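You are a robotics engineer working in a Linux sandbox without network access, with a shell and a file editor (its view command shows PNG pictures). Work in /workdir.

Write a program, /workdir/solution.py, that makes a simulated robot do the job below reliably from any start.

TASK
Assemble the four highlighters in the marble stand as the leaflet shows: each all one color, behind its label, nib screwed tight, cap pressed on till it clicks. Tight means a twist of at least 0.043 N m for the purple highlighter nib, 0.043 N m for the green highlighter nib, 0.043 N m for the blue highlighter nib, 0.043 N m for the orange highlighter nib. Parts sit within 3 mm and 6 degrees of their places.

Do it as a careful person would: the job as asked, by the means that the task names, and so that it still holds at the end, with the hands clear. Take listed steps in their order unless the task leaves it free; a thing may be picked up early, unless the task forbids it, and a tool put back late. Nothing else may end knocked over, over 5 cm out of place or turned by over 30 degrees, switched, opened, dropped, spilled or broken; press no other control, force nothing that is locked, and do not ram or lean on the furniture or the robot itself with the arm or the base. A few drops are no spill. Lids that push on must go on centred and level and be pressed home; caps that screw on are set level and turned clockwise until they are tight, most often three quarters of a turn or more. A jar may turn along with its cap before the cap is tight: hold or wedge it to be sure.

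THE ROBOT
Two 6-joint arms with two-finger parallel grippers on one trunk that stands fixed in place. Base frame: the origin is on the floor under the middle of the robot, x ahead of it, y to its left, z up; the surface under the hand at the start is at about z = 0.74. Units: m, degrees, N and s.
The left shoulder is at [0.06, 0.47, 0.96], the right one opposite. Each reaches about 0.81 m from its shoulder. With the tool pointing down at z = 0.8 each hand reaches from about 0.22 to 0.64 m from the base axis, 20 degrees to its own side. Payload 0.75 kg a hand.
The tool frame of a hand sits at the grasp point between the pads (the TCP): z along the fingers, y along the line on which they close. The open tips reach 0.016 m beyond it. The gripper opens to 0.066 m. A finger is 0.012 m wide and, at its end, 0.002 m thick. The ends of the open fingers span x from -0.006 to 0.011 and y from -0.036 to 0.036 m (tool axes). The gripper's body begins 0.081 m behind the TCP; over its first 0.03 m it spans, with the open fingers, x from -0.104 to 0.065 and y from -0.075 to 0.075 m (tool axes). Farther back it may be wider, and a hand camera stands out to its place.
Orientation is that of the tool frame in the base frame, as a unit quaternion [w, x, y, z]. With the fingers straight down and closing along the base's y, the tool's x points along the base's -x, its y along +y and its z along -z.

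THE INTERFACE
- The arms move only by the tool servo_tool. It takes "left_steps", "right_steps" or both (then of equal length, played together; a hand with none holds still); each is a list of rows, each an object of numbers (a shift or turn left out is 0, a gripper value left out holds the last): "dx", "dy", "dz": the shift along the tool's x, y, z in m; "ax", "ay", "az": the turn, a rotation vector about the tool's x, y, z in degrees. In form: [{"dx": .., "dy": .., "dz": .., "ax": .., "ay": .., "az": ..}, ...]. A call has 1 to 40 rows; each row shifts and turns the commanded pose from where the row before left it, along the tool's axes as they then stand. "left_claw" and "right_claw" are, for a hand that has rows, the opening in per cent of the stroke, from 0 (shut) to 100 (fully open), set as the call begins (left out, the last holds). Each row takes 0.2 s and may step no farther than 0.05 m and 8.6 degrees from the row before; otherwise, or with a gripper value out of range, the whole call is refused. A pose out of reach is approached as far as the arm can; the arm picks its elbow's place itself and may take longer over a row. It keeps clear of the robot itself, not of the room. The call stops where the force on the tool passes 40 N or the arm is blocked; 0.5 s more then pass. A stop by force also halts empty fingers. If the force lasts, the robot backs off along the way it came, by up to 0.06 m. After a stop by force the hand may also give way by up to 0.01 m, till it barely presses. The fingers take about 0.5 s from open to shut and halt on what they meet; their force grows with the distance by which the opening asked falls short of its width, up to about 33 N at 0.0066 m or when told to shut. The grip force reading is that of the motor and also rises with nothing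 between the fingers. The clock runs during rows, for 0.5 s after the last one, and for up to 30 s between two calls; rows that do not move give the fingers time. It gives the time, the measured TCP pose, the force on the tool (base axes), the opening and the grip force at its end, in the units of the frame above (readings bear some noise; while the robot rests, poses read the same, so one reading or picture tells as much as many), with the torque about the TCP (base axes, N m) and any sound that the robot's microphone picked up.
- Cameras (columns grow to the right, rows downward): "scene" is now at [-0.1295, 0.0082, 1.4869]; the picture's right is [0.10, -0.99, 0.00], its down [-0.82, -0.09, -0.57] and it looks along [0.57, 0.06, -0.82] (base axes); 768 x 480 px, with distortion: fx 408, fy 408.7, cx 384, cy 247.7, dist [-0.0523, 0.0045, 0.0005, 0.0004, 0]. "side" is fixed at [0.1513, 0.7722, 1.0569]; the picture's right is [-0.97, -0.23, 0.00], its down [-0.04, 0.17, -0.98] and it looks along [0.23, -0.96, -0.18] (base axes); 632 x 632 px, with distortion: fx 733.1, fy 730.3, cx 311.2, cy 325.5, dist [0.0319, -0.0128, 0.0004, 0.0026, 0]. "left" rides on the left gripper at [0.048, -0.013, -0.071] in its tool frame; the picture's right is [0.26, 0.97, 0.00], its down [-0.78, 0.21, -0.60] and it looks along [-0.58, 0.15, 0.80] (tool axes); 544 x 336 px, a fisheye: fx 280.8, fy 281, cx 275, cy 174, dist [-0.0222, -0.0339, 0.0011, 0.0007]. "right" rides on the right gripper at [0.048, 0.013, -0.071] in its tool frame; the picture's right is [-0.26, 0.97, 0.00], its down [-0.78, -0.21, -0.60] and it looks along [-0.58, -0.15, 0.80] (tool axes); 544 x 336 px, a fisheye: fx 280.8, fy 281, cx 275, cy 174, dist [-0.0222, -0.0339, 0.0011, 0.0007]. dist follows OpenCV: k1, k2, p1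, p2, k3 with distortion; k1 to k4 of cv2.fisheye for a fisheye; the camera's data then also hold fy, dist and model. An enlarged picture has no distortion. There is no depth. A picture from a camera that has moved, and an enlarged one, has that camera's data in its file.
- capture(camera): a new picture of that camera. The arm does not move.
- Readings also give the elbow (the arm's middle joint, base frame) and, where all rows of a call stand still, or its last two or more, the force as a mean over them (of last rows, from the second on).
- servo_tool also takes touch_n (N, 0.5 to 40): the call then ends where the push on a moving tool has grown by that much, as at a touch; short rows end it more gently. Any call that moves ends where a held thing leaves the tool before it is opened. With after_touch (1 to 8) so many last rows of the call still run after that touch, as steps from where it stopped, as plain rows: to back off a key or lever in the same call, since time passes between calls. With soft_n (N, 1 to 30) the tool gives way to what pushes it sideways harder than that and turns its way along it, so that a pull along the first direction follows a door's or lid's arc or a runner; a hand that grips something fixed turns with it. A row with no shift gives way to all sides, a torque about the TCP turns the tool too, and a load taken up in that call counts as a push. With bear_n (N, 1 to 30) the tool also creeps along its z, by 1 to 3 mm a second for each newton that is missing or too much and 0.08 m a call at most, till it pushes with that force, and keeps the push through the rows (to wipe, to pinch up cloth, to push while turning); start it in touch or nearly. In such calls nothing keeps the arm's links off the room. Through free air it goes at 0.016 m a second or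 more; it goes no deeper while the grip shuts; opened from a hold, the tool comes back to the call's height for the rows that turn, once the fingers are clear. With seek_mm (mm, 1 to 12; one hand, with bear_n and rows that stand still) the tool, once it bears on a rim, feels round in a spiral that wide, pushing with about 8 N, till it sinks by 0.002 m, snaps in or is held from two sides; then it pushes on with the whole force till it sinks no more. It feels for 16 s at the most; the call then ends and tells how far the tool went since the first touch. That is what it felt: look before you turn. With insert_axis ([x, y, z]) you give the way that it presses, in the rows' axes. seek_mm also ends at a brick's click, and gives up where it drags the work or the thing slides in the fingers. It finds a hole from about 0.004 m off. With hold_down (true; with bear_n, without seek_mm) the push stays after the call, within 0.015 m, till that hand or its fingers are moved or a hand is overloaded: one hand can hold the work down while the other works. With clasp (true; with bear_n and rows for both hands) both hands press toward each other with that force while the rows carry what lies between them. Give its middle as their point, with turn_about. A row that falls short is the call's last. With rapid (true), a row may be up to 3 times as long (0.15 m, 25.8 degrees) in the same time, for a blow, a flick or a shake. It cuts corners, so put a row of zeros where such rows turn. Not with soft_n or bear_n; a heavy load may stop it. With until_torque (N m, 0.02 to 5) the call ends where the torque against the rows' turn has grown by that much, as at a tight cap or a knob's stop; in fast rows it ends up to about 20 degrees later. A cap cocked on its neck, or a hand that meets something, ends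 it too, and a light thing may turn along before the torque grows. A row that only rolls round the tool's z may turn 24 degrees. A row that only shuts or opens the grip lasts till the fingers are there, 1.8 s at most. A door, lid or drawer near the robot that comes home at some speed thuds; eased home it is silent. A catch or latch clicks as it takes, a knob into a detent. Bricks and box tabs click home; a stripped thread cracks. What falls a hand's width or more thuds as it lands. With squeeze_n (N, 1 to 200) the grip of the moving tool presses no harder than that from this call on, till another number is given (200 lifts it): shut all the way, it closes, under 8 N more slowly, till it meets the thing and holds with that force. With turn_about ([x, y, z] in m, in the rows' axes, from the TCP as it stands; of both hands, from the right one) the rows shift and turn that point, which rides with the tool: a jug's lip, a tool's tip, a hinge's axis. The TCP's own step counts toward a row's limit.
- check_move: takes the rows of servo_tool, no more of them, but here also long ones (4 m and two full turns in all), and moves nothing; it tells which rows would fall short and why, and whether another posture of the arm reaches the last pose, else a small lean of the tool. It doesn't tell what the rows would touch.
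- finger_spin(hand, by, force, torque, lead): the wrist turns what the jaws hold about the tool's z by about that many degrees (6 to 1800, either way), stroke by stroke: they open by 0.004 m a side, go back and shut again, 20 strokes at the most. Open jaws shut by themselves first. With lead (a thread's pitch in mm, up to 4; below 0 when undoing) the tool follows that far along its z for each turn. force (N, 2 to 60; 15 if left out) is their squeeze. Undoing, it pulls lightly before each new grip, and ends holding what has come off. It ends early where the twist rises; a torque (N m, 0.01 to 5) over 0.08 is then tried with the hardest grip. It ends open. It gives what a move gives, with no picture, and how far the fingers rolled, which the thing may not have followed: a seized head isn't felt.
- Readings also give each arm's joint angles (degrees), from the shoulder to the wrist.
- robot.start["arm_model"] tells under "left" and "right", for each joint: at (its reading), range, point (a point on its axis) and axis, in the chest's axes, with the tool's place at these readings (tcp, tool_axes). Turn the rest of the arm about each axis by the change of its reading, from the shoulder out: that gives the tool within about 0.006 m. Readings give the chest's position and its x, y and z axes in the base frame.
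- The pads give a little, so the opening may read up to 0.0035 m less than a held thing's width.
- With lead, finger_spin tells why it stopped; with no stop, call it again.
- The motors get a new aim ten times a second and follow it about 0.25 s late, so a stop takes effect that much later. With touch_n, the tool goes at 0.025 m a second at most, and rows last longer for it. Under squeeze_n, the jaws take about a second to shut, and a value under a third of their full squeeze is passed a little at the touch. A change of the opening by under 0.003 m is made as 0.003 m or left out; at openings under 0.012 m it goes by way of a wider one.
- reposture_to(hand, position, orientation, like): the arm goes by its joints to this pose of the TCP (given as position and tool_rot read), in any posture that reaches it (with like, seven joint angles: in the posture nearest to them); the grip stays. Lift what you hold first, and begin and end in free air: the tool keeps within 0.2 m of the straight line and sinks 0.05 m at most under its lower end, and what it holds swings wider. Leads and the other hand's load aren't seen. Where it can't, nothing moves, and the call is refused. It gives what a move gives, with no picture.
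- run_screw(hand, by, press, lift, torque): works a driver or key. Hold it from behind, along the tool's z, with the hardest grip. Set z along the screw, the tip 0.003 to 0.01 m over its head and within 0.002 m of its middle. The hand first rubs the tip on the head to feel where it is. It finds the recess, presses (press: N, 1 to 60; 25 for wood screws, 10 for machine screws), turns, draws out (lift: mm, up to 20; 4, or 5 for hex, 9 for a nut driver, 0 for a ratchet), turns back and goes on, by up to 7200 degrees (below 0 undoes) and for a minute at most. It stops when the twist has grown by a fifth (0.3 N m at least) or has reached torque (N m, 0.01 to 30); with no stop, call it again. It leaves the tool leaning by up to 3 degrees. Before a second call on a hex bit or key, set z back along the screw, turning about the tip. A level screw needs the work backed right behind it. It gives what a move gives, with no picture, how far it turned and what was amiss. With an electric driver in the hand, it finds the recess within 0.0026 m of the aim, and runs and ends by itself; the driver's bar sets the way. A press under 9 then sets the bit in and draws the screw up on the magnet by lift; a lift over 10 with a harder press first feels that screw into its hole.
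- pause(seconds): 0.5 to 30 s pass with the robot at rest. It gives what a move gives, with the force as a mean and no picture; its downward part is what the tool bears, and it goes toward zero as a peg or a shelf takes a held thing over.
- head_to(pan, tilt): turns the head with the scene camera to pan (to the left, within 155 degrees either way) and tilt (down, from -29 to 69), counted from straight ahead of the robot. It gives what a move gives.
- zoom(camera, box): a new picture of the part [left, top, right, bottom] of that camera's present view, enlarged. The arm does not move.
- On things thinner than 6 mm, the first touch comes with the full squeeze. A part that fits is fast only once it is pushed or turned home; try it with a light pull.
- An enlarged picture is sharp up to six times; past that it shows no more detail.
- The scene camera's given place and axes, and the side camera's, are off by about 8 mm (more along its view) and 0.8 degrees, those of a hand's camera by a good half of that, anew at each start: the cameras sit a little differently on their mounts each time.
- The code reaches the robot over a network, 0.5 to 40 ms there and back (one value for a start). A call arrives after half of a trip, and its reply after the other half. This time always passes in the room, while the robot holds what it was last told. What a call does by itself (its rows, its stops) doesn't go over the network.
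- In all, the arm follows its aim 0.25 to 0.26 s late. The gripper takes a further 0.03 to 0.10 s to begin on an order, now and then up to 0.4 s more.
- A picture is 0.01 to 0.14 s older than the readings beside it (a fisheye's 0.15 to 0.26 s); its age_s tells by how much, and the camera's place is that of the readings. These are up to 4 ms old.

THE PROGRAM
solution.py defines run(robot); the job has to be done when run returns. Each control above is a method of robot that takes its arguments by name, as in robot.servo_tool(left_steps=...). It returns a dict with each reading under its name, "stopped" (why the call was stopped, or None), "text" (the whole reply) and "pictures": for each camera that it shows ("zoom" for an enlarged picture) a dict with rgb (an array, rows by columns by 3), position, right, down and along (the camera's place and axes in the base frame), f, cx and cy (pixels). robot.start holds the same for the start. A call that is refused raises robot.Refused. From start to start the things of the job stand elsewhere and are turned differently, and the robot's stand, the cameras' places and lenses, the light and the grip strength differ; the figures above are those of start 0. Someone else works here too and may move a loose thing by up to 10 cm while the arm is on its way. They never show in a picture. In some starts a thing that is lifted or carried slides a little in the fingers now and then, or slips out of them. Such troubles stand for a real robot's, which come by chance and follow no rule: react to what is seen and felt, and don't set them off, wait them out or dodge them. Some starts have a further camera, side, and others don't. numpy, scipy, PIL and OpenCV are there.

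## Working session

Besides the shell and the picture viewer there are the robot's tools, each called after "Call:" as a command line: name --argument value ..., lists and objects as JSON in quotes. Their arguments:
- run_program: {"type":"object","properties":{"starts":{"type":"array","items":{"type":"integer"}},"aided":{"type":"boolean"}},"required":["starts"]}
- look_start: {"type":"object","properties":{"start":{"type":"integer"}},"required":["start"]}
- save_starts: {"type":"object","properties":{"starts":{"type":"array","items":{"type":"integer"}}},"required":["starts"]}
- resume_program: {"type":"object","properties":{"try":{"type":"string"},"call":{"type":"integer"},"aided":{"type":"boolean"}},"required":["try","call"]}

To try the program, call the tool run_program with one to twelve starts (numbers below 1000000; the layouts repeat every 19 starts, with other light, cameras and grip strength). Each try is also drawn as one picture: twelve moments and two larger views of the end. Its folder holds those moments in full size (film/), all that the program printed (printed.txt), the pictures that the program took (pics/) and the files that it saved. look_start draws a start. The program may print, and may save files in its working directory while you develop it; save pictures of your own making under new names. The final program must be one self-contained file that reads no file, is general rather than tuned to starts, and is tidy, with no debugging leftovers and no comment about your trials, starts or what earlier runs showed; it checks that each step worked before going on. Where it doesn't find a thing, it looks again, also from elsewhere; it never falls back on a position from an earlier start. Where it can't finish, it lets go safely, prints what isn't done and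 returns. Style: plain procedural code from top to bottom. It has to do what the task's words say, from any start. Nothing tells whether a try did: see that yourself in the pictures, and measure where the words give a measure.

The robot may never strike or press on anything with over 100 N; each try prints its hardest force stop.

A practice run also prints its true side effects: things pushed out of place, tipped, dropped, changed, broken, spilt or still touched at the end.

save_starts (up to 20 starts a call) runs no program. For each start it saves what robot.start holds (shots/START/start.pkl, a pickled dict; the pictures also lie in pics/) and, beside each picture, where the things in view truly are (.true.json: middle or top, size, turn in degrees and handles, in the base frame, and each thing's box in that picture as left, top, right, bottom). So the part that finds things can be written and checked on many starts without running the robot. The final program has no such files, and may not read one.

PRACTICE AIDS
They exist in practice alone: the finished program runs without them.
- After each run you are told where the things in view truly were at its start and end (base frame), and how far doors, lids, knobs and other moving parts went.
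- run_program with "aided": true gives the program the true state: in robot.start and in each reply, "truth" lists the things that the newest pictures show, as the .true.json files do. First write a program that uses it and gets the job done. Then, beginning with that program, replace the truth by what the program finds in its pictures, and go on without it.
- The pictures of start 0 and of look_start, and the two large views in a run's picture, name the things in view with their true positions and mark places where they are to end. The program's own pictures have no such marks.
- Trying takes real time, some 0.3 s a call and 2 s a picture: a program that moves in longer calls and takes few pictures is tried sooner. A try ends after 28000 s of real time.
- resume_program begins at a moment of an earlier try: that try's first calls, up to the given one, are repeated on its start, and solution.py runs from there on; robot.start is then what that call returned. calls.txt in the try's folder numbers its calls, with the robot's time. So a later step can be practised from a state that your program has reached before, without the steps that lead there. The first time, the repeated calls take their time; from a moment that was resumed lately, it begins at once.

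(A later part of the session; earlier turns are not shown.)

View /workdir/view/m0.png

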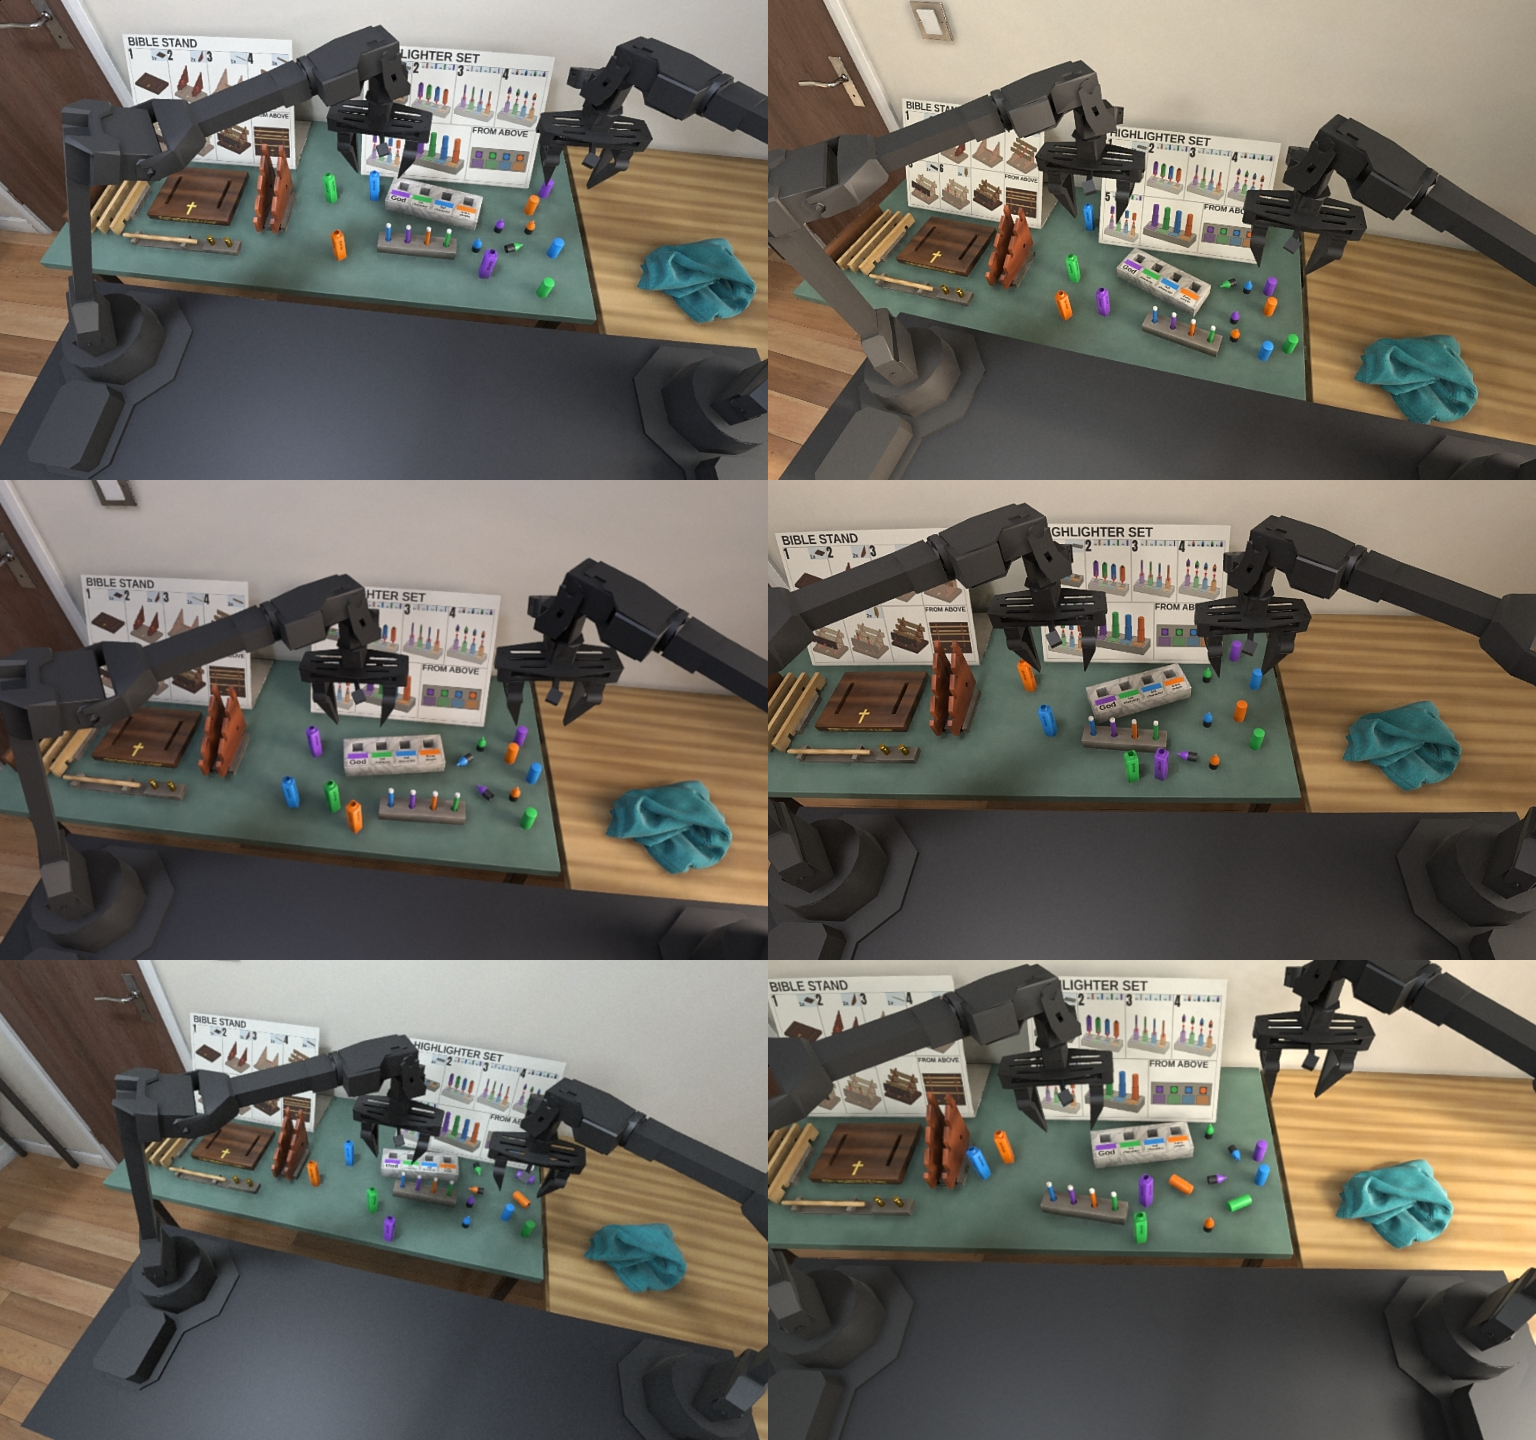

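View /workdir/view/m1.png

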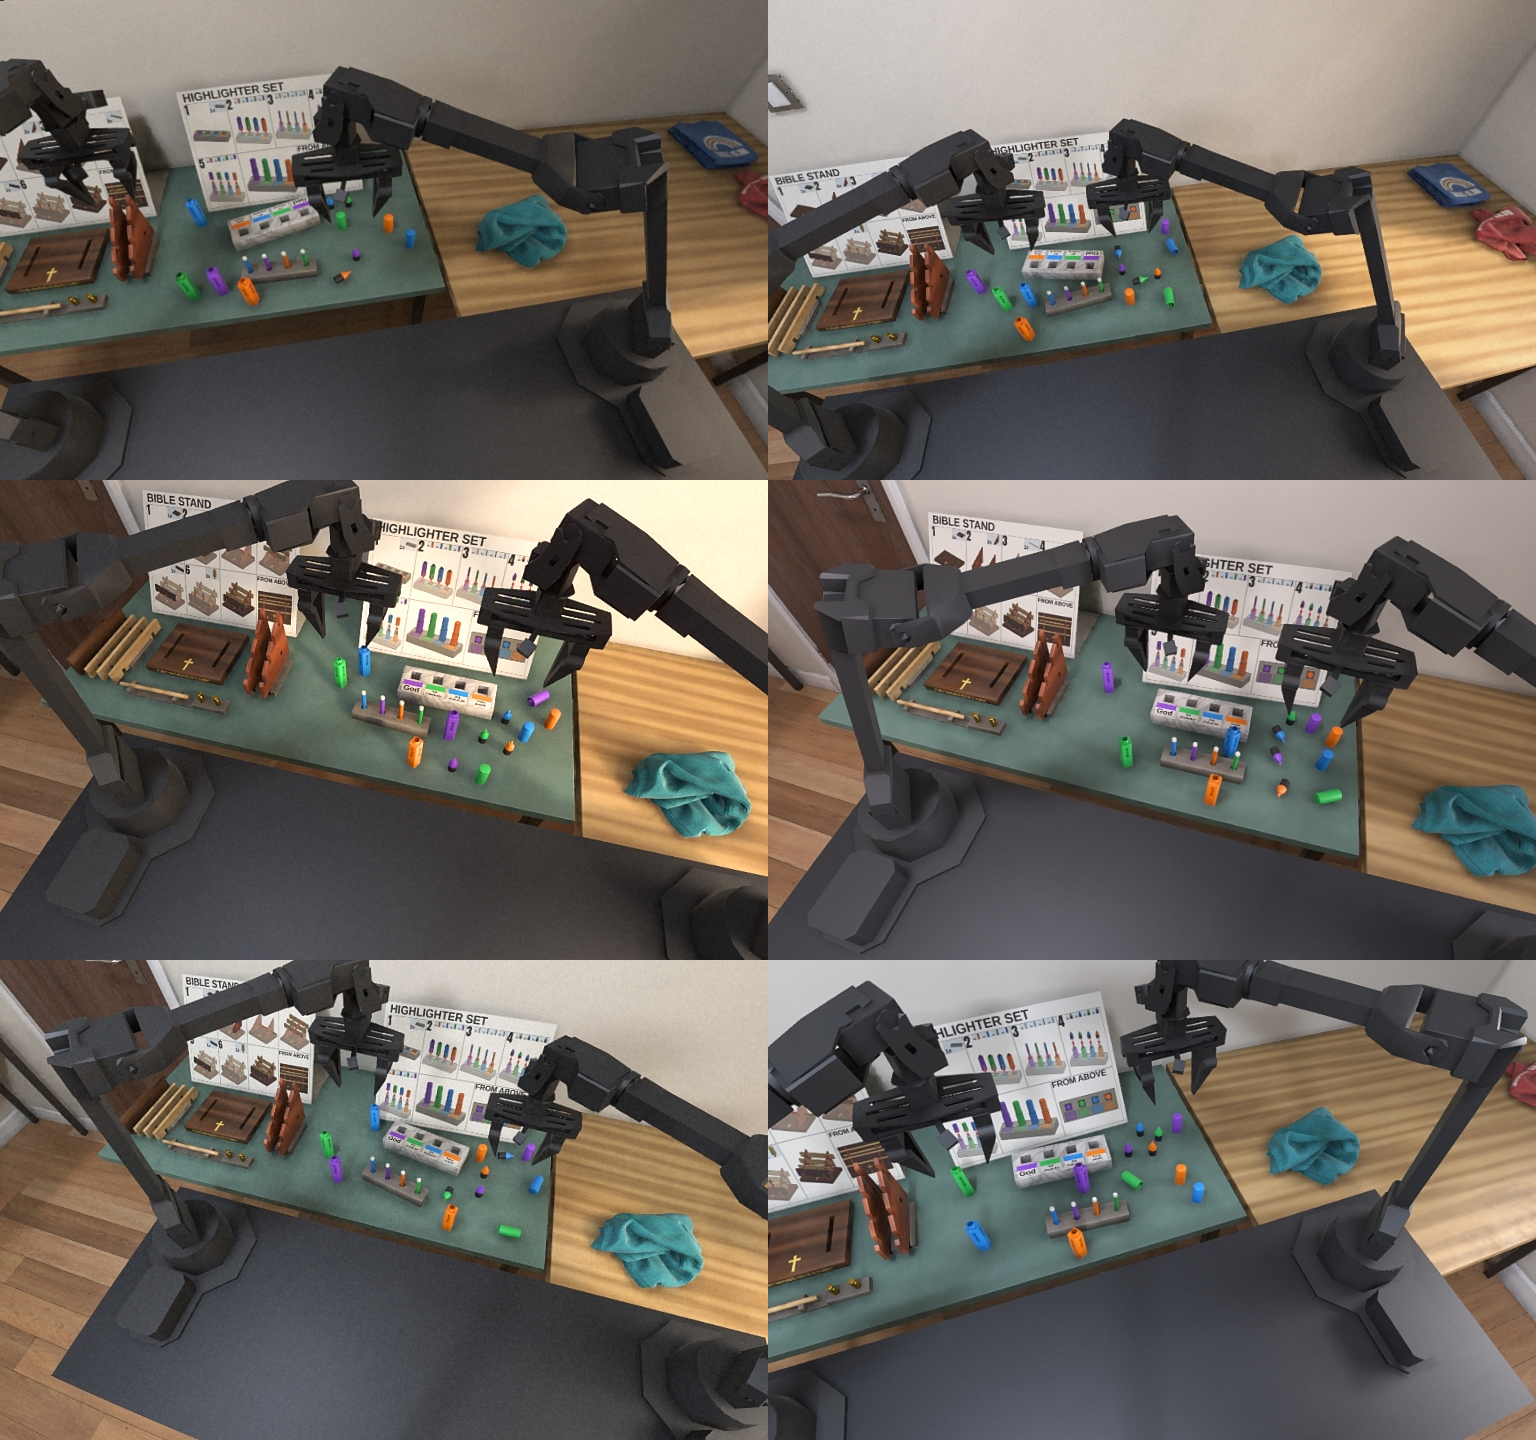

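View /workdir/view/m2.png

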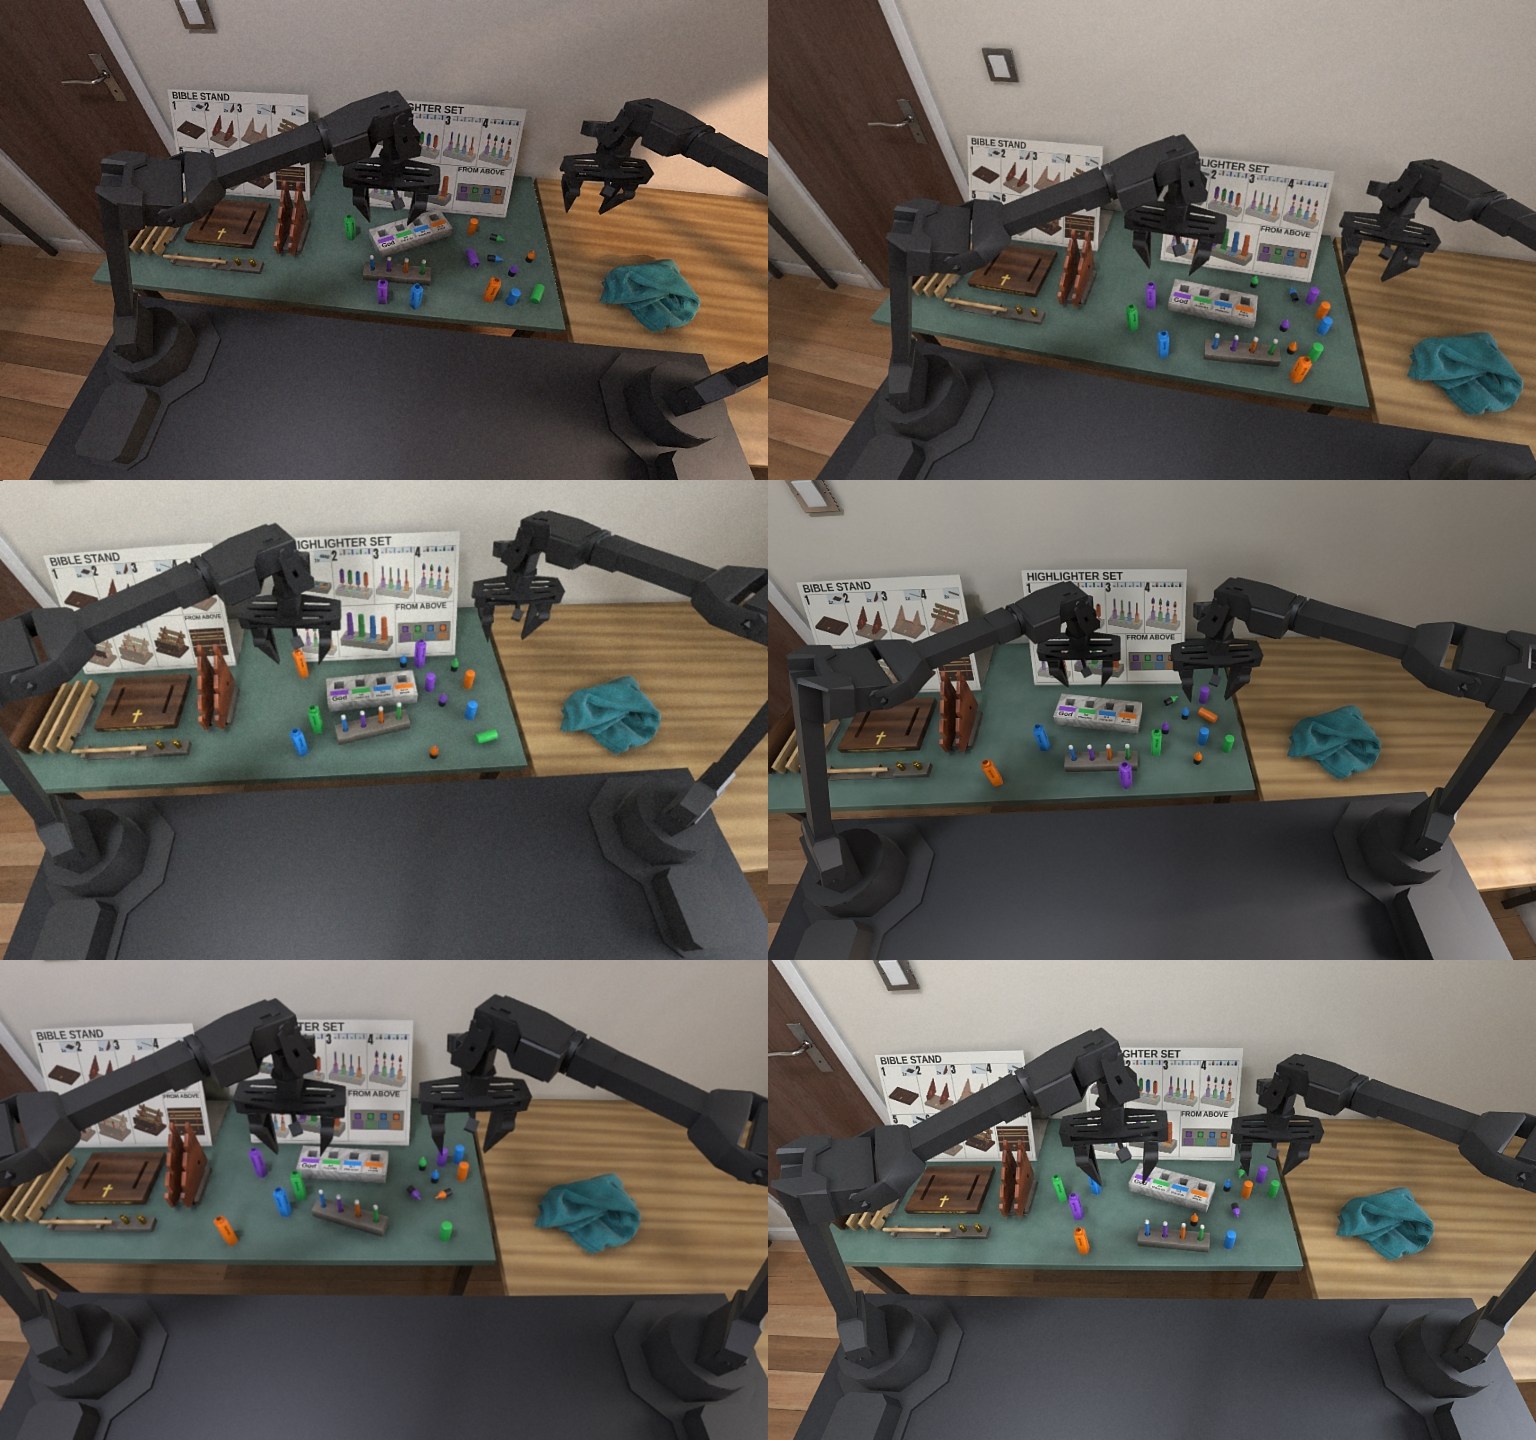

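```bash
cd /workdir; cat > dev/lst2.py <<'E'
import json,pickle,glob,sys
for i in range(19):
    T={}
    for f in glob.glob(f'shots/{i}/pics/*.true.json'):
        for t in json.load(open(f))['things']: T[t['name']]=t
    s=pickle.load(open(f'shots/{i}/start.pkl','rb'))
    print('==',i,'side' in s['pictures'], 'stand',T['marble desk stand']['centre'][:2],T['marble desk stand']['yaw'])
    for k in ['barrel','cartridge','nib','cap']:
        print('  ',k[:4],' '.join(f"{n[0]}({T[n]['centre'][0]:.2f},{T[n]['centre'][1]:.2f}{'' if T[n]['tilt']==0 else ',L%d'%T[n]['yaw']})" for n in sorted(T) if n.endswith(k)), [n for n in T if k=='cap' and not n.split()[-1] in ['barrel','cartridge','nib','cap','stand']] or '')
E
python3 dev/lst2.py
```

```text
== 0 True stand [0.507, -0.034] -101.0
   barr b(0.52,0.11) g(0.51,0.21) o(0.35,0.16) p(0.34,-0.15) 
   cart b(0.39,0.06) g(0.38,-0.07) o(0.38,-0.02) p(0.38,0.02) 
   nib b(0.40,-0.14) g(0.41,-0.22,L-67) o(0.46,-0.26) p(0.46,-0.19) 
   cap b(0.40,-0.30) g(0.30,-0.27) p(0.58,-0.30) 
== 1 True stand [0.436, 0.108] -110.0
   barr b(0.58,0.34) g(0.41,0.32) o(0.30,0.30) p(0.33,0.22) 
   cart b(0.32,0.10) g(0.30,-0.02) o(0.30,0.02) p(0.31,0.06) 
   nib b(0.46,-0.10) g(0.47,-0.05,L126) o(0.33,-0.07) p(0.37,-0.07) 
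   cap b(0.30,-0.14) g(0.33,-0.19) p(0.47,-0.14) 
== 2 True stand [0.478, 0.058] -80.0
   barr b(0.34,0.25) g(0.34,0.17) o(0.30,0.12) p(0.48,0.23) 
   cart b(0.34,0.05) g(0.35,-0.07) o(0.35,-0.03) p(0.35,0.01) 
   nib b(0.49,-0.10,L133) g(0.53,-0.14) o(0.41,-0.20) p(0.41,-0.14,L46) 
   cap b(0.46,-0.24) g(0.34,-0.22) p(0.56,-0.23) 
== 3 True stand [0.497, 0.039] -69.0
   barr b(0.40,0.22) g(0.29,0.05) o(0.53,0.29) p(0.30,-0.01) 
   cart b(0.38,0.13) g(0.37,0.00) o(0.37,0.04) p(0.38,0.09) 
   nib b(0.42,-0.11) g(0.55,-0.12) o(0.32,-0.11) p(0.34,-0.06,L76) 
   cap b(0.54,-0.22) g(0.37,-0.20) p(0.62,-0.19) 
== 4 True stand [0.573, 0.071] -82.0
   barr b(0.55,0.27) g(0.40,0.17) o(0.45,0.34) p(0.33,0.10) 
   cart b(0.48,0.10) g(0.48,-0.02) o(0.48,0.02) p(0.48,0.06) 
   nib b(0.41,-0.08) g(0.61,-0.10,L-161) o(0.53,-0.10,L90) p(0.48,-0.08) 
   cap b(0.46,-0.18) g(0.42,-0.23) p(0.61,-0.23,L-30) 
== 5 True stand [0.505, 0.023] -80.0
   barr b(0.43,0.36) g(0.28,0.02) o(0.47,0.32) p(0.36,0.01) 
   cart b(0.35,0.20) g(0.33,0.07) o(0.34,0.11) p(0.34,0.15) 
   nib b(0.49,-0.18,L-158) g(0.55,-0.13) o(0.30,-0.11) p(0.42,-0.14,L-79) 
   cap b(0.42,-0.23) g(0.36,-0.18,L116) p(0.49,-0.23) 
== 6 True stand [0.549, 0.154] 105.0
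   barr b(0.60,0.35) g(0.37,0.34) o(0.34,0.20) p(0.38,0.27) 
   cart b(0.40,0.20) g(0.40,0.08) o(0.40,0.12) p(0.40,0.16) 
   nib b(0.59,0.01) g(0.59,-0.04) o(0.36,-0.00,L-63) p(0.42,-0.04) 
   cap b(0.43,-0.17) g(0.52,-0.01) p(0.62,-0.13) 
== 7 True stand [0.493, 0.135] 78.0
   barr b(0.39,0.22) g(0.39,0.29) o(0.29,0.22) p(0.46,0.36) 
   cart b(0.36,0.16) g(0.38,0.04) o(0.38,0.08) p(0.37,0.12) 
   nib b(0.52,-0.02,L-177) g(0.41,-0.07,L-80) o(0.42,-0.12) p(0.45,-0.02) 
   cap b(0.51,-0.18,L10) g(0.34,-0.14,L-4) p(0.58,-0.17) 
== 8 True stand [0.495, 0.014] -92.0
   barr b(0.52,0.22) g(0.47,0.26) o(0.30,0.05) p(0.39,-0.01) 
   cart b(0.40,0.18) g(0.39,0.06) o(0.39,0.10) p(0.40,0.14) 
   nib b(0.46,-0.13) g(0.40,-0.08) o(0.38,-0.14) p(0.31,-0.03) 
   cap b(0.42,-0.17) g(0.30,-0.09) p(0.54,-0.20,L-26) 
== 9 True stand [0.487, 0.07] -89.0
   barr b(0.41,-0.01) g(0.33,0.20) o(0.29,0.01) p(0.52,0.30) 
   cart b(0.36,0.10) g(0.36,-0.02) o(0.36,0.02) p(0.36,0.06) 
   nib b(0.49,-0.11,L-149) g(0.54,-0.13) o(0.35,-0.12,L163) p(0.42,-0.11,L-154) 
   cap b(0.43,-0.20) g(0.35,-0.21,L118) p(0.53,-0.17) 
== 10 True stand [0.508, 0.105] -102.0
   barr b(0.56,0.26) g(0.43,0.35) o(0.30,0.00) p(0.36,0.30) 
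   cart b(0.39,0.21) g(0.36,0.09) o(0.37,0.13) p(0.38,0.17) 
   nib b(0.55,-0.11,L-76) g(0.38,0.02,L170) o(0.47,-0.06) p(0.41,-0.06) 
   cap b(0.47,-0.19,L165) g(0.32,-0.14,L91) p(0.56,-0.16) 
== 11 True stand [0.513, -0.032] -93.0
   barr b(0.36,0.17) g(0.51,0.18) o(0.28,-0.02) p(0.43,-0.06) 
   cart b(0.35,0.01) g(0.34,-0.11) o(0.34,-0.07) p(0.35,-0.03) 
   nib b(0.55,-0.23) g(0.52,-0.27) o(0.48,-0.24) p(0.50,-0.19) 
   cap b(0.33,-0.29) g(0.41,-0.17,L-30) p(0.54,-0.32) 
== 12 True stand [0.492, 0.008] -62.0
   barr b(0.28,-0.02) g(0.47,0.17) o(0.32,-0.20) p(0.28,0.06) 
   cart b(0.35,0.10) g(0.36,-0.03) o(0.36,0.01) p(0.36,0.06) 
   nib b(0.43,-0.22,L-94) g(0.51,-0.24,L-107) o(0.45,-0.32) p(0.40,-0.26) 
   cap b(0.31,-0.25) g(0.34,-0.32,L155) p(0.43,-0.16,L-49) 
== 13 True stand [0.454, -0.027] -95.0
   barr b(0.30,0.08) g(0.36,0.16) o(0.29,-0.22) p(0.43,0.13) 
   cart b(0.32,-0.04) g(0.33,-0.17) o(0.33,-0.12) p(0.33,-0.08) 
   nib b(0.53,-0.24,L10) g(0.55,-0.13) o(0.36,-0.22) p(0.42,-0.20) 
   cap b(0.43,-0.30) g(0.35,-0.27) p(0.52,-0.28) 
== 14 True stand [0.47, 0.011] -86.0
   barr b(0.32,0.17) g(0.38,0.14) o(0.55,0.19) p(0.57,-0.12) 
   cart b(0.35,0.07) g(0.38,-0.05) o(0.37,-0.01) p(0.36,0.03) 
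   nib b(0.57,-0.08) g(0.54,-0.21) o(0.29,-0.12) p(0.43,-0.16) 
   cap b(0.39,-0.22) g(0.32,-0.24,L-174) p(0.48,-0.14) 
== 15 True stand [0.482, 0.088] -101.0
   barr b(0.39,0.22) g(0.37,-0.05) o(0.30,0.32) p(0.28,0.02) 
   cart b(0.34,0.14) g(0.34,0.02) o(0.34,0.06) p(0.34,0.10) 
   nib b(0.47,-0.14) g(0.53,-0.11,L-57) o(0.34,-0.15) p(0.43,-0.08) 
   cap b(0.39,-0.17) g(0.37,-0.23) p(0.53,-0.19) 
== 16 True stand [0.561, 0.113] -95.0
   barr b(0.42,0.24) g(0.47,0.21) o(0.35,0.35) p(0.55,0.32) 
   cart b(0.43,0.15) g(0.39,0.03) o(0.40,0.07) p(0.41,0.11) 
   nib b(0.52,-0.11) g(0.56,-0.08) o(0.47,-0.13,L118) p(0.47,-0.06,L-146) 
   cap b(0.59,-0.17) g(0.36,-0.12) p(0.58,-0.13) 
== 17 True stand [0.529, -0.023] -110.0
   barr b(0.53,0.18) g(0.50,0.27) o(0.34,0.19) p(0.44,0.22) 
   cart b(0.37,0.04) g(0.36,-0.09) o(0.36,-0.04) p(0.37,-0.00) 
   nib b(0.54,-0.17) g(0.59,-0.22,L159) o(0.42,-0.08) p(0.46,-0.19,L-176) 
   cap b(0.36,-0.16) g(0.52,-0.29) p(0.57,-0.27) 
== 18 True stand [0.535, -0.047] 68.0
   barr b(0.44,0.14) g(0.41,0.08) o(0.35,-0.12) p(0.40,0.20) 
   cart b(0.41,-0.02) g(0.42,-0.14) o(0.41,-0.10) p(0.41,-0.06) 
   nib b(0.57,-0.23) g(0.52,-0.27) o(0.47,-0.30) p(0.47,-0.25) 
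   cap b(0.35,-0.23) g(0.38,-0.29,L-160) p(0.59,-0.33) 
```

```bash
cd /workdir; cat > dev/lib0.py <<'E'
import numpy as np, cv2, pickle, time
from scipy.spatial.transform import Rotation as Rot
np.set_printoptions(precision=4, suppress=True, linewidth=200)
DOWN=np.diag([-1.,1,-1])
def pose(r,h):
    q=r[h+'_tool_rot']; return np.array(r[h+'_position']), Rot.from_quat([q[1],q[2],q[3],q[0]]).as_matrix()
def Rz(d): return Rot.from_euler('z',d,degrees=True).as_matrix()
def Ry(d): return Rot.from_euler('y',d,degrees=True).as_matrix()
def Rx(d): return Rot.from_euler('x',d,degrees=True).as_matrix()
def rows(p0,R0,p1,R1,step=0.03,turn=7,n=None):
    rv=Rot.from_matrix(R0.T@R1).as_rotvec()
    n=n or max(1,int(np.ceil(max(np.linalg.norm(p1-p0)/step,np.degrees(np.linalg.norm(rv))/turn))))
    out=[];R=R0
    for i in range(n):
        d=R.T@(p1-p0)/n; a=np.degrees(rv)/n
        out.append(dict(dx=d[0],dy=d[1],dz=d[2],ax=a[0],ay=a[1],az=a[2]))
        R=R@Rot.from_rotvec(rv/n).as_matrix()
    return [{k:float(v) for k,v in o.items()} for o in out]
E
cat dev/lib0.py > solution.py; cat >> solution.py <<'E'
def run(robot):
    r=robot.start
    print([k for k in r], dir(robot))
    print(r.get('truth'))
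    pl,Rl=pose(r,'left'); pr,Rr=pose(r,'right')
    a=rows(pl,Rl,np.array([0.3,0.42,1.05]),DOWN,n=12); b=rows(pr,Rr,np.array([0.3,-0.45,1.05]),DOWN,n=12)
    t=time.time()
    r=robot.servo_tool(left_steps=a,right_steps=b); print(r['text'], list(r['pictures']), time.time()-t)
    for i in range(3):
        r=robot.servo_tool(left_steps=[{'dx':0}],right_steps=[{'dx':0}]); print(pose(r,'left')[0],pose(r,'right')[0],r['clock'],time.time()-t)
    r=robot.head_to(pan=0,tilt=45); print(r['text'], list(r['pictures']))
    r=robot.capture(camera='scene'); print(r['text'], time.time()-t)
    for box in [[290,100,530,250],[290,110,410,185],[400,110,520,185],[290,170,410,245],[400,170,520,245],[330,230,450,305],[430,230,550,330]]:
        r=robot.zoom(camera='scene',box=box); p=r['pictures']['zoom']; print({k:(v.shape if k=='rgb' else v) for k,v in p.items()},r['clock'],time.time()-t)
    for box in [[40,400,200,560],[190,360,400,480],[220,440,320,560]]:
        r=robot.zoom(camera='side',box=box); p=r['pictures']['zoom']; print({k:(v.shape if k=='rgb' else v) for k,v in p.items()},r['clock'],time.time()-t)
    print(r['text'])
E
```

```text
(no output)
```

Call:
run_program --starts '[0]' --aided true

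```text
start 0: the program crashed; ended at 6 s after 7 calls; force stops 0; side effects: none; picture: runs/002_start0/film.png
truly, at the start (base frame, m): marble desk stand middle [0.507, -0.034, 0.758], turned -101.0 degrees; purple highlighter barrel middle [0.335, -0.151, 0.783], turned 5.0 degrees; purple ink cartridge middle [0.384, 0.018, 0.782], turned -90.0 degrees; green highlighter barrel middle [0.506, 0.211, 0.783], turned -115.0 degrees; green ink cartridge middle [0.384, -0.066, 0.782], turned -90.0 degrees; blue highlighter barrel middle [0.524, 0.107, 0.783], turned 180.0 degrees; blue ink cartridge middle [0.385, 0.06, 0.782], turned -90.0 degrees; orange highlighter barrel middle [0.346, 0.162, 0.783], turned -140.0 degrees; orange ink cartridge middle [0.384, -0.024, 0.782], turned -90.0 degrees; purple highlighter nib middle [0.457, -0.187, 0.761], turned -85.0 degrees; purple barrel cap middle [0.581, -0.304, 0.764], turned -99.0 degrees; green highlighter nib middle [0.407, -0.22, 0.749], turned -67.0 degrees; green barrel cap middle [0.302, -0.271, 0.764], turned -105.0 degrees; blue highlighter nib middle [0.397, -0.135, 0.761], turned -108.0 degrees; blue barrel cap middle [0.404, -0.304, 0.764], turned -53.0 degrees; orange highlighter nib middle [0.461, -0.257, 0.761], turned -91.0 degrees
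truly, at the end (base frame, m): marble desk stand middle [0.507, -0.034, 0.758], turned -101.0 degrees; purple highlighter barrel middle [0.335, -0.151, 0.783], turned 5.0 degrees; purple ink cartridge middle [0.384, 0.018, 0.782], turned -90.0 degrees; green highlighter barrel middle [0.506, 0.211, 0.783], turned -115.0 degrees; green ink cartridge middle [0.384, -0.066, 0.782], turned -90.0 degrees; blue highlighter barrel middle [0.524, 0.107, 0.783], turned 180.0 degrees; blue ink cartridge middle [0.385, 0.06, 0.782], turned -90.0 degrees; orange highlighter barrel middle [0.346, 0.162, 0.783], turned -140.0 degrees; orange ink cartridge middle [0.384, -0.024, 0.782], turned -90.0 degrees; purple highlighter nib middle [0.457, -0.187, 0.761], turned -85.0 degrees; purple barrel cap middle [0.581, -0.304, 0.764], turned -99.0 degrees; green highlighter nib middle [0.407, -0.22, 0.749], turned -67.0 degrees; green barrel cap middle [0.302, -0.271, 0.764], turned -105.0 degrees; blue highlighter nib middle [0.397, -0.135, 0.761], turned -108.0 degrees; blue barrel cap middle [0.404, -0.304, 0.764], turned -53.0 degrees; orange highlighter nib middle [0.461, -0.257, 0.761], turned -91.0 degrees
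tilt': 0, 'foot_top_z': [0.74, 0.781]}]
clock: 3.0
left_position: [0.3022, 0.4166, 1.0484]
left_tool_rot: [-0.004, 0.0, 1.0, -0.006]
left_contact_force: [6.9, -1.3, 1.1]
left_moment: [0.04, -0.2, 0.0]
left_width: 0.0661
left_grasp_force: 0.1
left_joint angles: [11.9, -20.8, 0.0, 113.4, 0.8, 87.7, 11.8]
left_elbow: [0.0098, 0.48, 1.2621]
right_position: [0.3036, -0.4484, 1.0478]
right_tool_rot: [-0.002, 0.001, 1.0, 0.004]
right_contact_force: [6.6, 1.1, 1.8]
right_moment: [0.0, -0.27, -0.03]
right_width: 0.0661
right_grasp_force: 0.0
right_joint angles: [4.6, -21.4, 0.0, 114.0, 0.5, 87.7, 4.7]
right_elbow: [0.0059, -0.474, 1.2609]
left joints allow a turn about the tool's z of: [180.0, -160.0]
right joints allow a turn about the tool's z of: [170.0, -180.0]
chest position: [0.0001, 0.0002, 0.9602]
chest axes: [[1.0, 0.0, 0.0], [0.0, 1.0, 0.0], [0.0, 0.0, 1.0]]
head pan, tilt: [6.0, 55.1] [] 1.6944613456726074
[0.3016 0.4182 1.0483] [ 0.3034 -0.4492  1.0479] 3.7 2.137845754623413
[0.3015 0.4183 1.0482] [ 0.3032 -0.4492  1.0478] 4.4 2.602846384048462
[0.3013 0.4183 1.0482] [ 0.3031 -0.4492  1.0478] 5.1 2.979954481124878
clock: 6.3
left_position: [0.3011, 0.4184, 1.0481]
left_tool_rot: [-0.004, -0.001, 1.0, -0.006]
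left_contact_force: [5.7, -2.1, 0.7]
left_moment: [0.04, -0.2, -0.01]
left_width: 0.0661
left_grasp_force: 0.1
left_joint angles: [11.4, -21.0, 0.0, 113.6, 0.8, 87.8, 11.5]
left_elbow: [0.0092, 0.4801, 1.2609]
right_position: [0.3029, -0.4493, 1.0476]
right_tool_rot: [-0.003, 0.002, 1.0, 0.004]
right_contact_force: [5.9, 1.1, 1.7]
right_moment: [-0.05, -0.21, 0.01]
right_width: 0.0661
right_grasp_force: 0.1
right_joint angles: [4.4, -21.5, 0.0, 114.1, 0.6, 87.8, 4.5]
right_elbow: [0.0059, -0.474, 1.2609]
chest position: [0.0001, 0.0002, 0.9602]
chest axes: [[1.0, 0.0, 0.0], [0.0, 1.0, 0.0], [0.0, 0.0, 1.0]]
head pan, tilt: [0.0, 45.1] []
taken 4.985957622528076
Traceback (most recent call last):
  File "solution.py", line 32, in run
    r=robot.zoom(camera='scene',box=box); p=r['pictures']['zoom']; print({k:(v.shape if k=='rgb' else v) for k,v in p.items()},r['clock'],time.time()-t)
                                                                                                                               ~^^^^^^^^^
KeyError: 'clock'
```

```bash
cd /workdir; sed -i "s/,r\['clock'\],time.time()-t)$/,time.time()-t)/" solution.py; head -c 2500 runs/002_start0/printed.txt; ls runs/002_start0 runs/002_start0/*/; cat runs/002_start0/calls.txt | cut -c1-200; echo "    print('.'*1500)" >> solution.py
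```

```text
['stopped', 'text', 'clock', 'left_position', 'left_tool_rot', 'left_contact_force', 'left_moment', 'left_width', 'left_grasp_force', 'left_joint angles', 'left_elbow', 'right_position', 'right_tool_rot', 'right_contact_force', 'right_moment', 'right_width', 'right_grasp_force', 'right_joint angles', 'right_elbow', 'chest position', 'chest axes', 'head pan, tilt', 'truth', 'pictures', 'arm_model'] ['Refused', '__class__', '__delattr__', '__dict__', '__dir__', '__doc__', '__eq__', '__firstlineno__', '__format__', '__ge__', '__getattr__', '__getattribute__', '__getstate__', '__gt__', '__hash__', '__init__', '__init_subclass__', '__le__', '__lt__', '__module__', '__ne__', '__new__', '__reduce__', '__reduce_ex__', '__repr__', '__setattr__', '__sizeof__', '__static_attributes__', '__str__', '__subclasshook__', '__weakref__', '_answer', '_n', 'start']
[{'name': 'marble desk stand', 'centre': [0.507, -0.034, 0.758], 'size': [0.216, 0.08, 0.036], 'yaw': -101.0, 'tilt': 0, 'foot_top_z': [0.74, 0.776]}, {'name': 'purple highlighter barrel', 'centre': [0.335, -0.151, 0.783], 'size': [0.022, 0.022, 0.086], 'yaw': 5.0, 'tilt': 0, 'foot_top_z': [0.74, 0.826]}, {'name': 'purple ink cartridge', 'centre': [0.384, 0.018, 0.782], 'size': [0.009, 0.009, 0.074], 'yaw': -90.0, 'tilt': 0, 'foot_top_z': [0.745, 0.819]}, {'name': 'green highlighter barrel', 'centre': [0.506, 0.211, 0.783], 'size': [0.022, 0.022, 0.086], 'yaw': -115.0, 'tilt': 0, 'foot_top_z': [0.74, 0.826]}, {'name': 'green ink cartridge', 'centre': [0.384, -0.066, 0.782], 'size': [0.009, 0.009, 0.074], 'yaw': -90.0, 'tilt': 0, 'foot_top_z': [0.745, 0.819]}, {'name': 'blue highlighter barrel', 'centre': [0.524, 0.107, 0.783], 'size': [0.022, 0.022, 0.086], 'yaw': 180.0, 'tilt': 0, 'foot_top_z': [0.74, 0.826]}, {'name':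 'blue ink cartridge', 'centre': [0.385, 0.06, 0.782], 'size': [0.009, 0.009, 0.074], 'yaw': -90.0, 'tilt': 0, 'foot_top_z': [0.745, 0.819]}, {'name': 'orange highlighter barrel', 'centre': [0.346, 0.162, 0.783], 'size': [0.022, 0.022, 0.086], 'yaw': -140.0, 'tilt': 0, 'foot_top_z': [0.74, 0.826]}, {'name': 'orange ink cartridge', 'centre': [0.384, -0.024, 0.782], 'size': [0.009, 0.009, 0.074], 'yaw': -90.0, 'tilt': 0, 'foot_top_z': [0.745, 0.819]}, {'name': 'purple highlighter nib', 'centre': [0.457, -0.187, 0.761], 'size': [0.018, 0.018, 0.042], 'yaw': -85.0, 'tilt': 0, 'foot_top_z': [0.74, 0.781]}, {'name': 'purple barrel cap', 'centre': [0.581, -0.304, 0.764], 'size': [0.023, 0.023, 0.048], 'yaw'runs/002_start0:
calls.txt
film
film.png
pics
printed.txt
solution.py

runs/002_start0/film/:
00_0s.png
01_0s.png
02_5s.png
03_5s.png
04_5s.png
05_5s.png
06_6s.png
07_6s.png
08_6s.png
09_6s.png
10_6s.png
11_6s.png

runs/002_start0/pics/:
000_left.json
000_left.png
000_right.json
000_right.png
000_scene.json
000_scene.png
000_side.json
000_side.png
007_scene.json
007_scene.png
008_zoom.json
008_zoom.png
1 3.0 s servo_tool
2 3.7 s servo_tool
3 4.4 s servo_tool
4 5.1 s servo_tool
5 6.3 s head_to
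6 6.3 s capture
7 6.3 s zoom
```

Call:
run_program --starts '[0]' --aided true

```text
start 0: the program ran to its end; ended at 7 s after 16 calls; force stops 0; side effects: none; picture: runs/003_start0/film.png
truly, at the start (base frame, m): marble desk stand middle [0.507, -0.034, 0.758], turned -101.0 degrees; purple highlighter barrel middle [0.335, -0.151, 0.783], turned 5.0 degrees; purple ink cartridge middle [0.384, 0.018, 0.782], turned -90.0 degrees; green highlighter barrel middle [0.506, 0.211, 0.783], turned -115.0 degrees; green ink cartridge middle [0.384, -0.066, 0.782], turned -90.0 degrees; blue highlighter barrel middle [0.524, 0.107, 0.783], turned 180.0 degrees; blue ink cartridge middle [0.385, 0.06, 0.782], turned -90.0 degrees; orange highlighter barrel middle [0.346, 0.162, 0.783], turned -140.0 degrees; orange ink cartridge middle [0.384, -0.024, 0.782], turned -90.0 degrees; purple highlighter nib middle [0.457, -0.187, 0.761], turned -85.0 degrees; purple barrel cap middle [0.581, -0.304, 0.764], turned -99.0 degrees; green highlighter nib middle [0.407, -0.22, 0.749], turned -67.0 degrees; green barrel cap middle [0.302, -0.271, 0.764], turned -105.0 degrees; blue highlighter nib middle [0.397, -0.135, 0.761], turned -108.0 degrees; blue barrel cap middle [0.404, -0.304, 0.764], turned -53.0 degrees; orange highlighter nib middle [0.461, -0.257, 0.761], turned -91.0 degrees
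truly, at the end (base frame, m): marble desk stand middle [0.507, -0.034, 0.758], turned -101.0 degrees; purple highlighter barrel middle [0.335, -0.151, 0.783], turned 5.0 degrees; purple ink cartridge middle [0.384, 0.018, 0.782], turned -90.0 degrees; green highlighter barrel middle [0.506, 0.211, 0.783], turned -115.0 degrees; green ink cartridge middle [0.384, -0.066, 0.782], turned -90.0 degrees; blue highlighter barrel middle [0.524, 0.107, 0.783], turned 180.0 degrees; blue ink cartridge middle [0.385, 0.06, 0.782], turned -90.0 degrees; orange highlighter barrel middle [0.346, 0.162, 0.783], turned -140.0 degrees; orange ink cartridge middle [0.384, -0.024, 0.782], turned -90.0 degrees; purple highlighter nib middle [0.457, -0.187, 0.761], turned -85.0 degrees; purple barrel cap middle [0.581, -0.304, 0.764], turned -99.0 degrees; green highlighter nib middle [0.407, -0.22, 0.749], turned -67.0 degrees; green barrel cap middle [0.302, -0.271, 0.764], turned -105.0 degrees; blue highlighter nib middle [0.397, -0.135, 0.761], turned -108.0 degrees; blue barrel cap middle [0.404, -0.304, 0.764], turned -53.0 degrees; orange highlighter nib middle [0.461, -0.257, 0.761], turned -91.0 degrees
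y([ 0.7077,  0.0003, -0.7065]), 'f': 1942.6, 'cx': -125.0, 'cy': 85.0, 'age_s': 0.084, 'rgb': (480, 768, 3)} 8.88638973236084
{'position': array([0.1513, 0.7722, 1.0569]), 'right': array([-0.9723, -0.2338,  0.    ]), 'down': array([-0.0411,  0.1708, -0.9845]), 'along': array([ 0.2301, -0.9572, -0.1757]), 'f': 2894.4, 'cx': 1069.7, 'cy': -294.3, 'age_s': 0.099, 'rgb': (632, 632, 3)} 9.649842262268066
{'position': array([0.1513, 0.7722, 1.0569]), 'right': array([-0.9723, -0.2338,  0.    ]), 'down': array([-0.0411,  0.1708, -0.9845]), 'along': array([ 0.2301, -0.9572, -0.1757]), 'f': 2207.5, 'cx': 364.9, 'cy': 30.6, 'age_s': 0.096, 'rgb': (632, 632, 3)} 10.404612064361572
{'position': array([0.1513, 0.7722, 1.0569]), 'right': array([-0.9723, -0.2338,  0.    ]), 'down': array([-0.0411,  0.1708, -0.9845]), 'along': array([ 0.2301, -0.9572, -0.1757]), 'f': 3867.2, 'cx': 533.5, 'cy': -605.6, 'age_s': 0.092, 'rgb': (632, 632, 3)} 11.1060152053833
5.28 times; it has an f, cx and cy of its own
.........................................................................................................................................................................................................................................................................................................................................................................................................................................................................................................................................................................................................................................................................................................................................................................................................................................................................................................................................................................................................................................................................................................................................................................................................................................................................................................................................................................................................................................................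...................................................................................................
```

```bash
cd /workdir; ls runs/003_start0/pics; python3 - <<'E'
import cv2,numpy as np,glob
f=sorted(glob.glob('/workdir/runs/003_start0/pics/*zoom.png'))
im=[cv2.imread(x) for x in f]
print([i.shape for i in im])
cv2.imwrite('/workdir/view/a.png',np.vstack([np.hstack(im[1:3]),np.hstack(im[3:5]),np.hstack(im[5:7])]))
cv2.imwrite('/workdir/view/b.png',np.hstack(im[7:10]))
E
```

```text
000_left.json
000_left.png
000_right.json
000_right.png
000_scene.json
000_scene.png
000_side.json
000_side.png
007_scene.json
007_scene.png
008_zoom.json
008_zoom.png
009_zoom.json
009_zoom.png
010_zoom.json
010_zoom.png
011_zoom.json
011_zoom.png
012_zoom.json
012_zoom.png
013_zoom.json
013_zoom.png
014_zoom.json
014_zoom.png
015_zoom.json
015_zoom.png
016_zoom.json
016_zoom.png
017_zoom.json
017_zoom.png
[(480, 768, 3), (480, 768, 3), (480, 768, 3), (480, 768, 3), (480, 768, 3), (480, 768, 3), (480, 768, 3), (632, 632, 3), (632, 632, 3), (632, 632, 3)]
```

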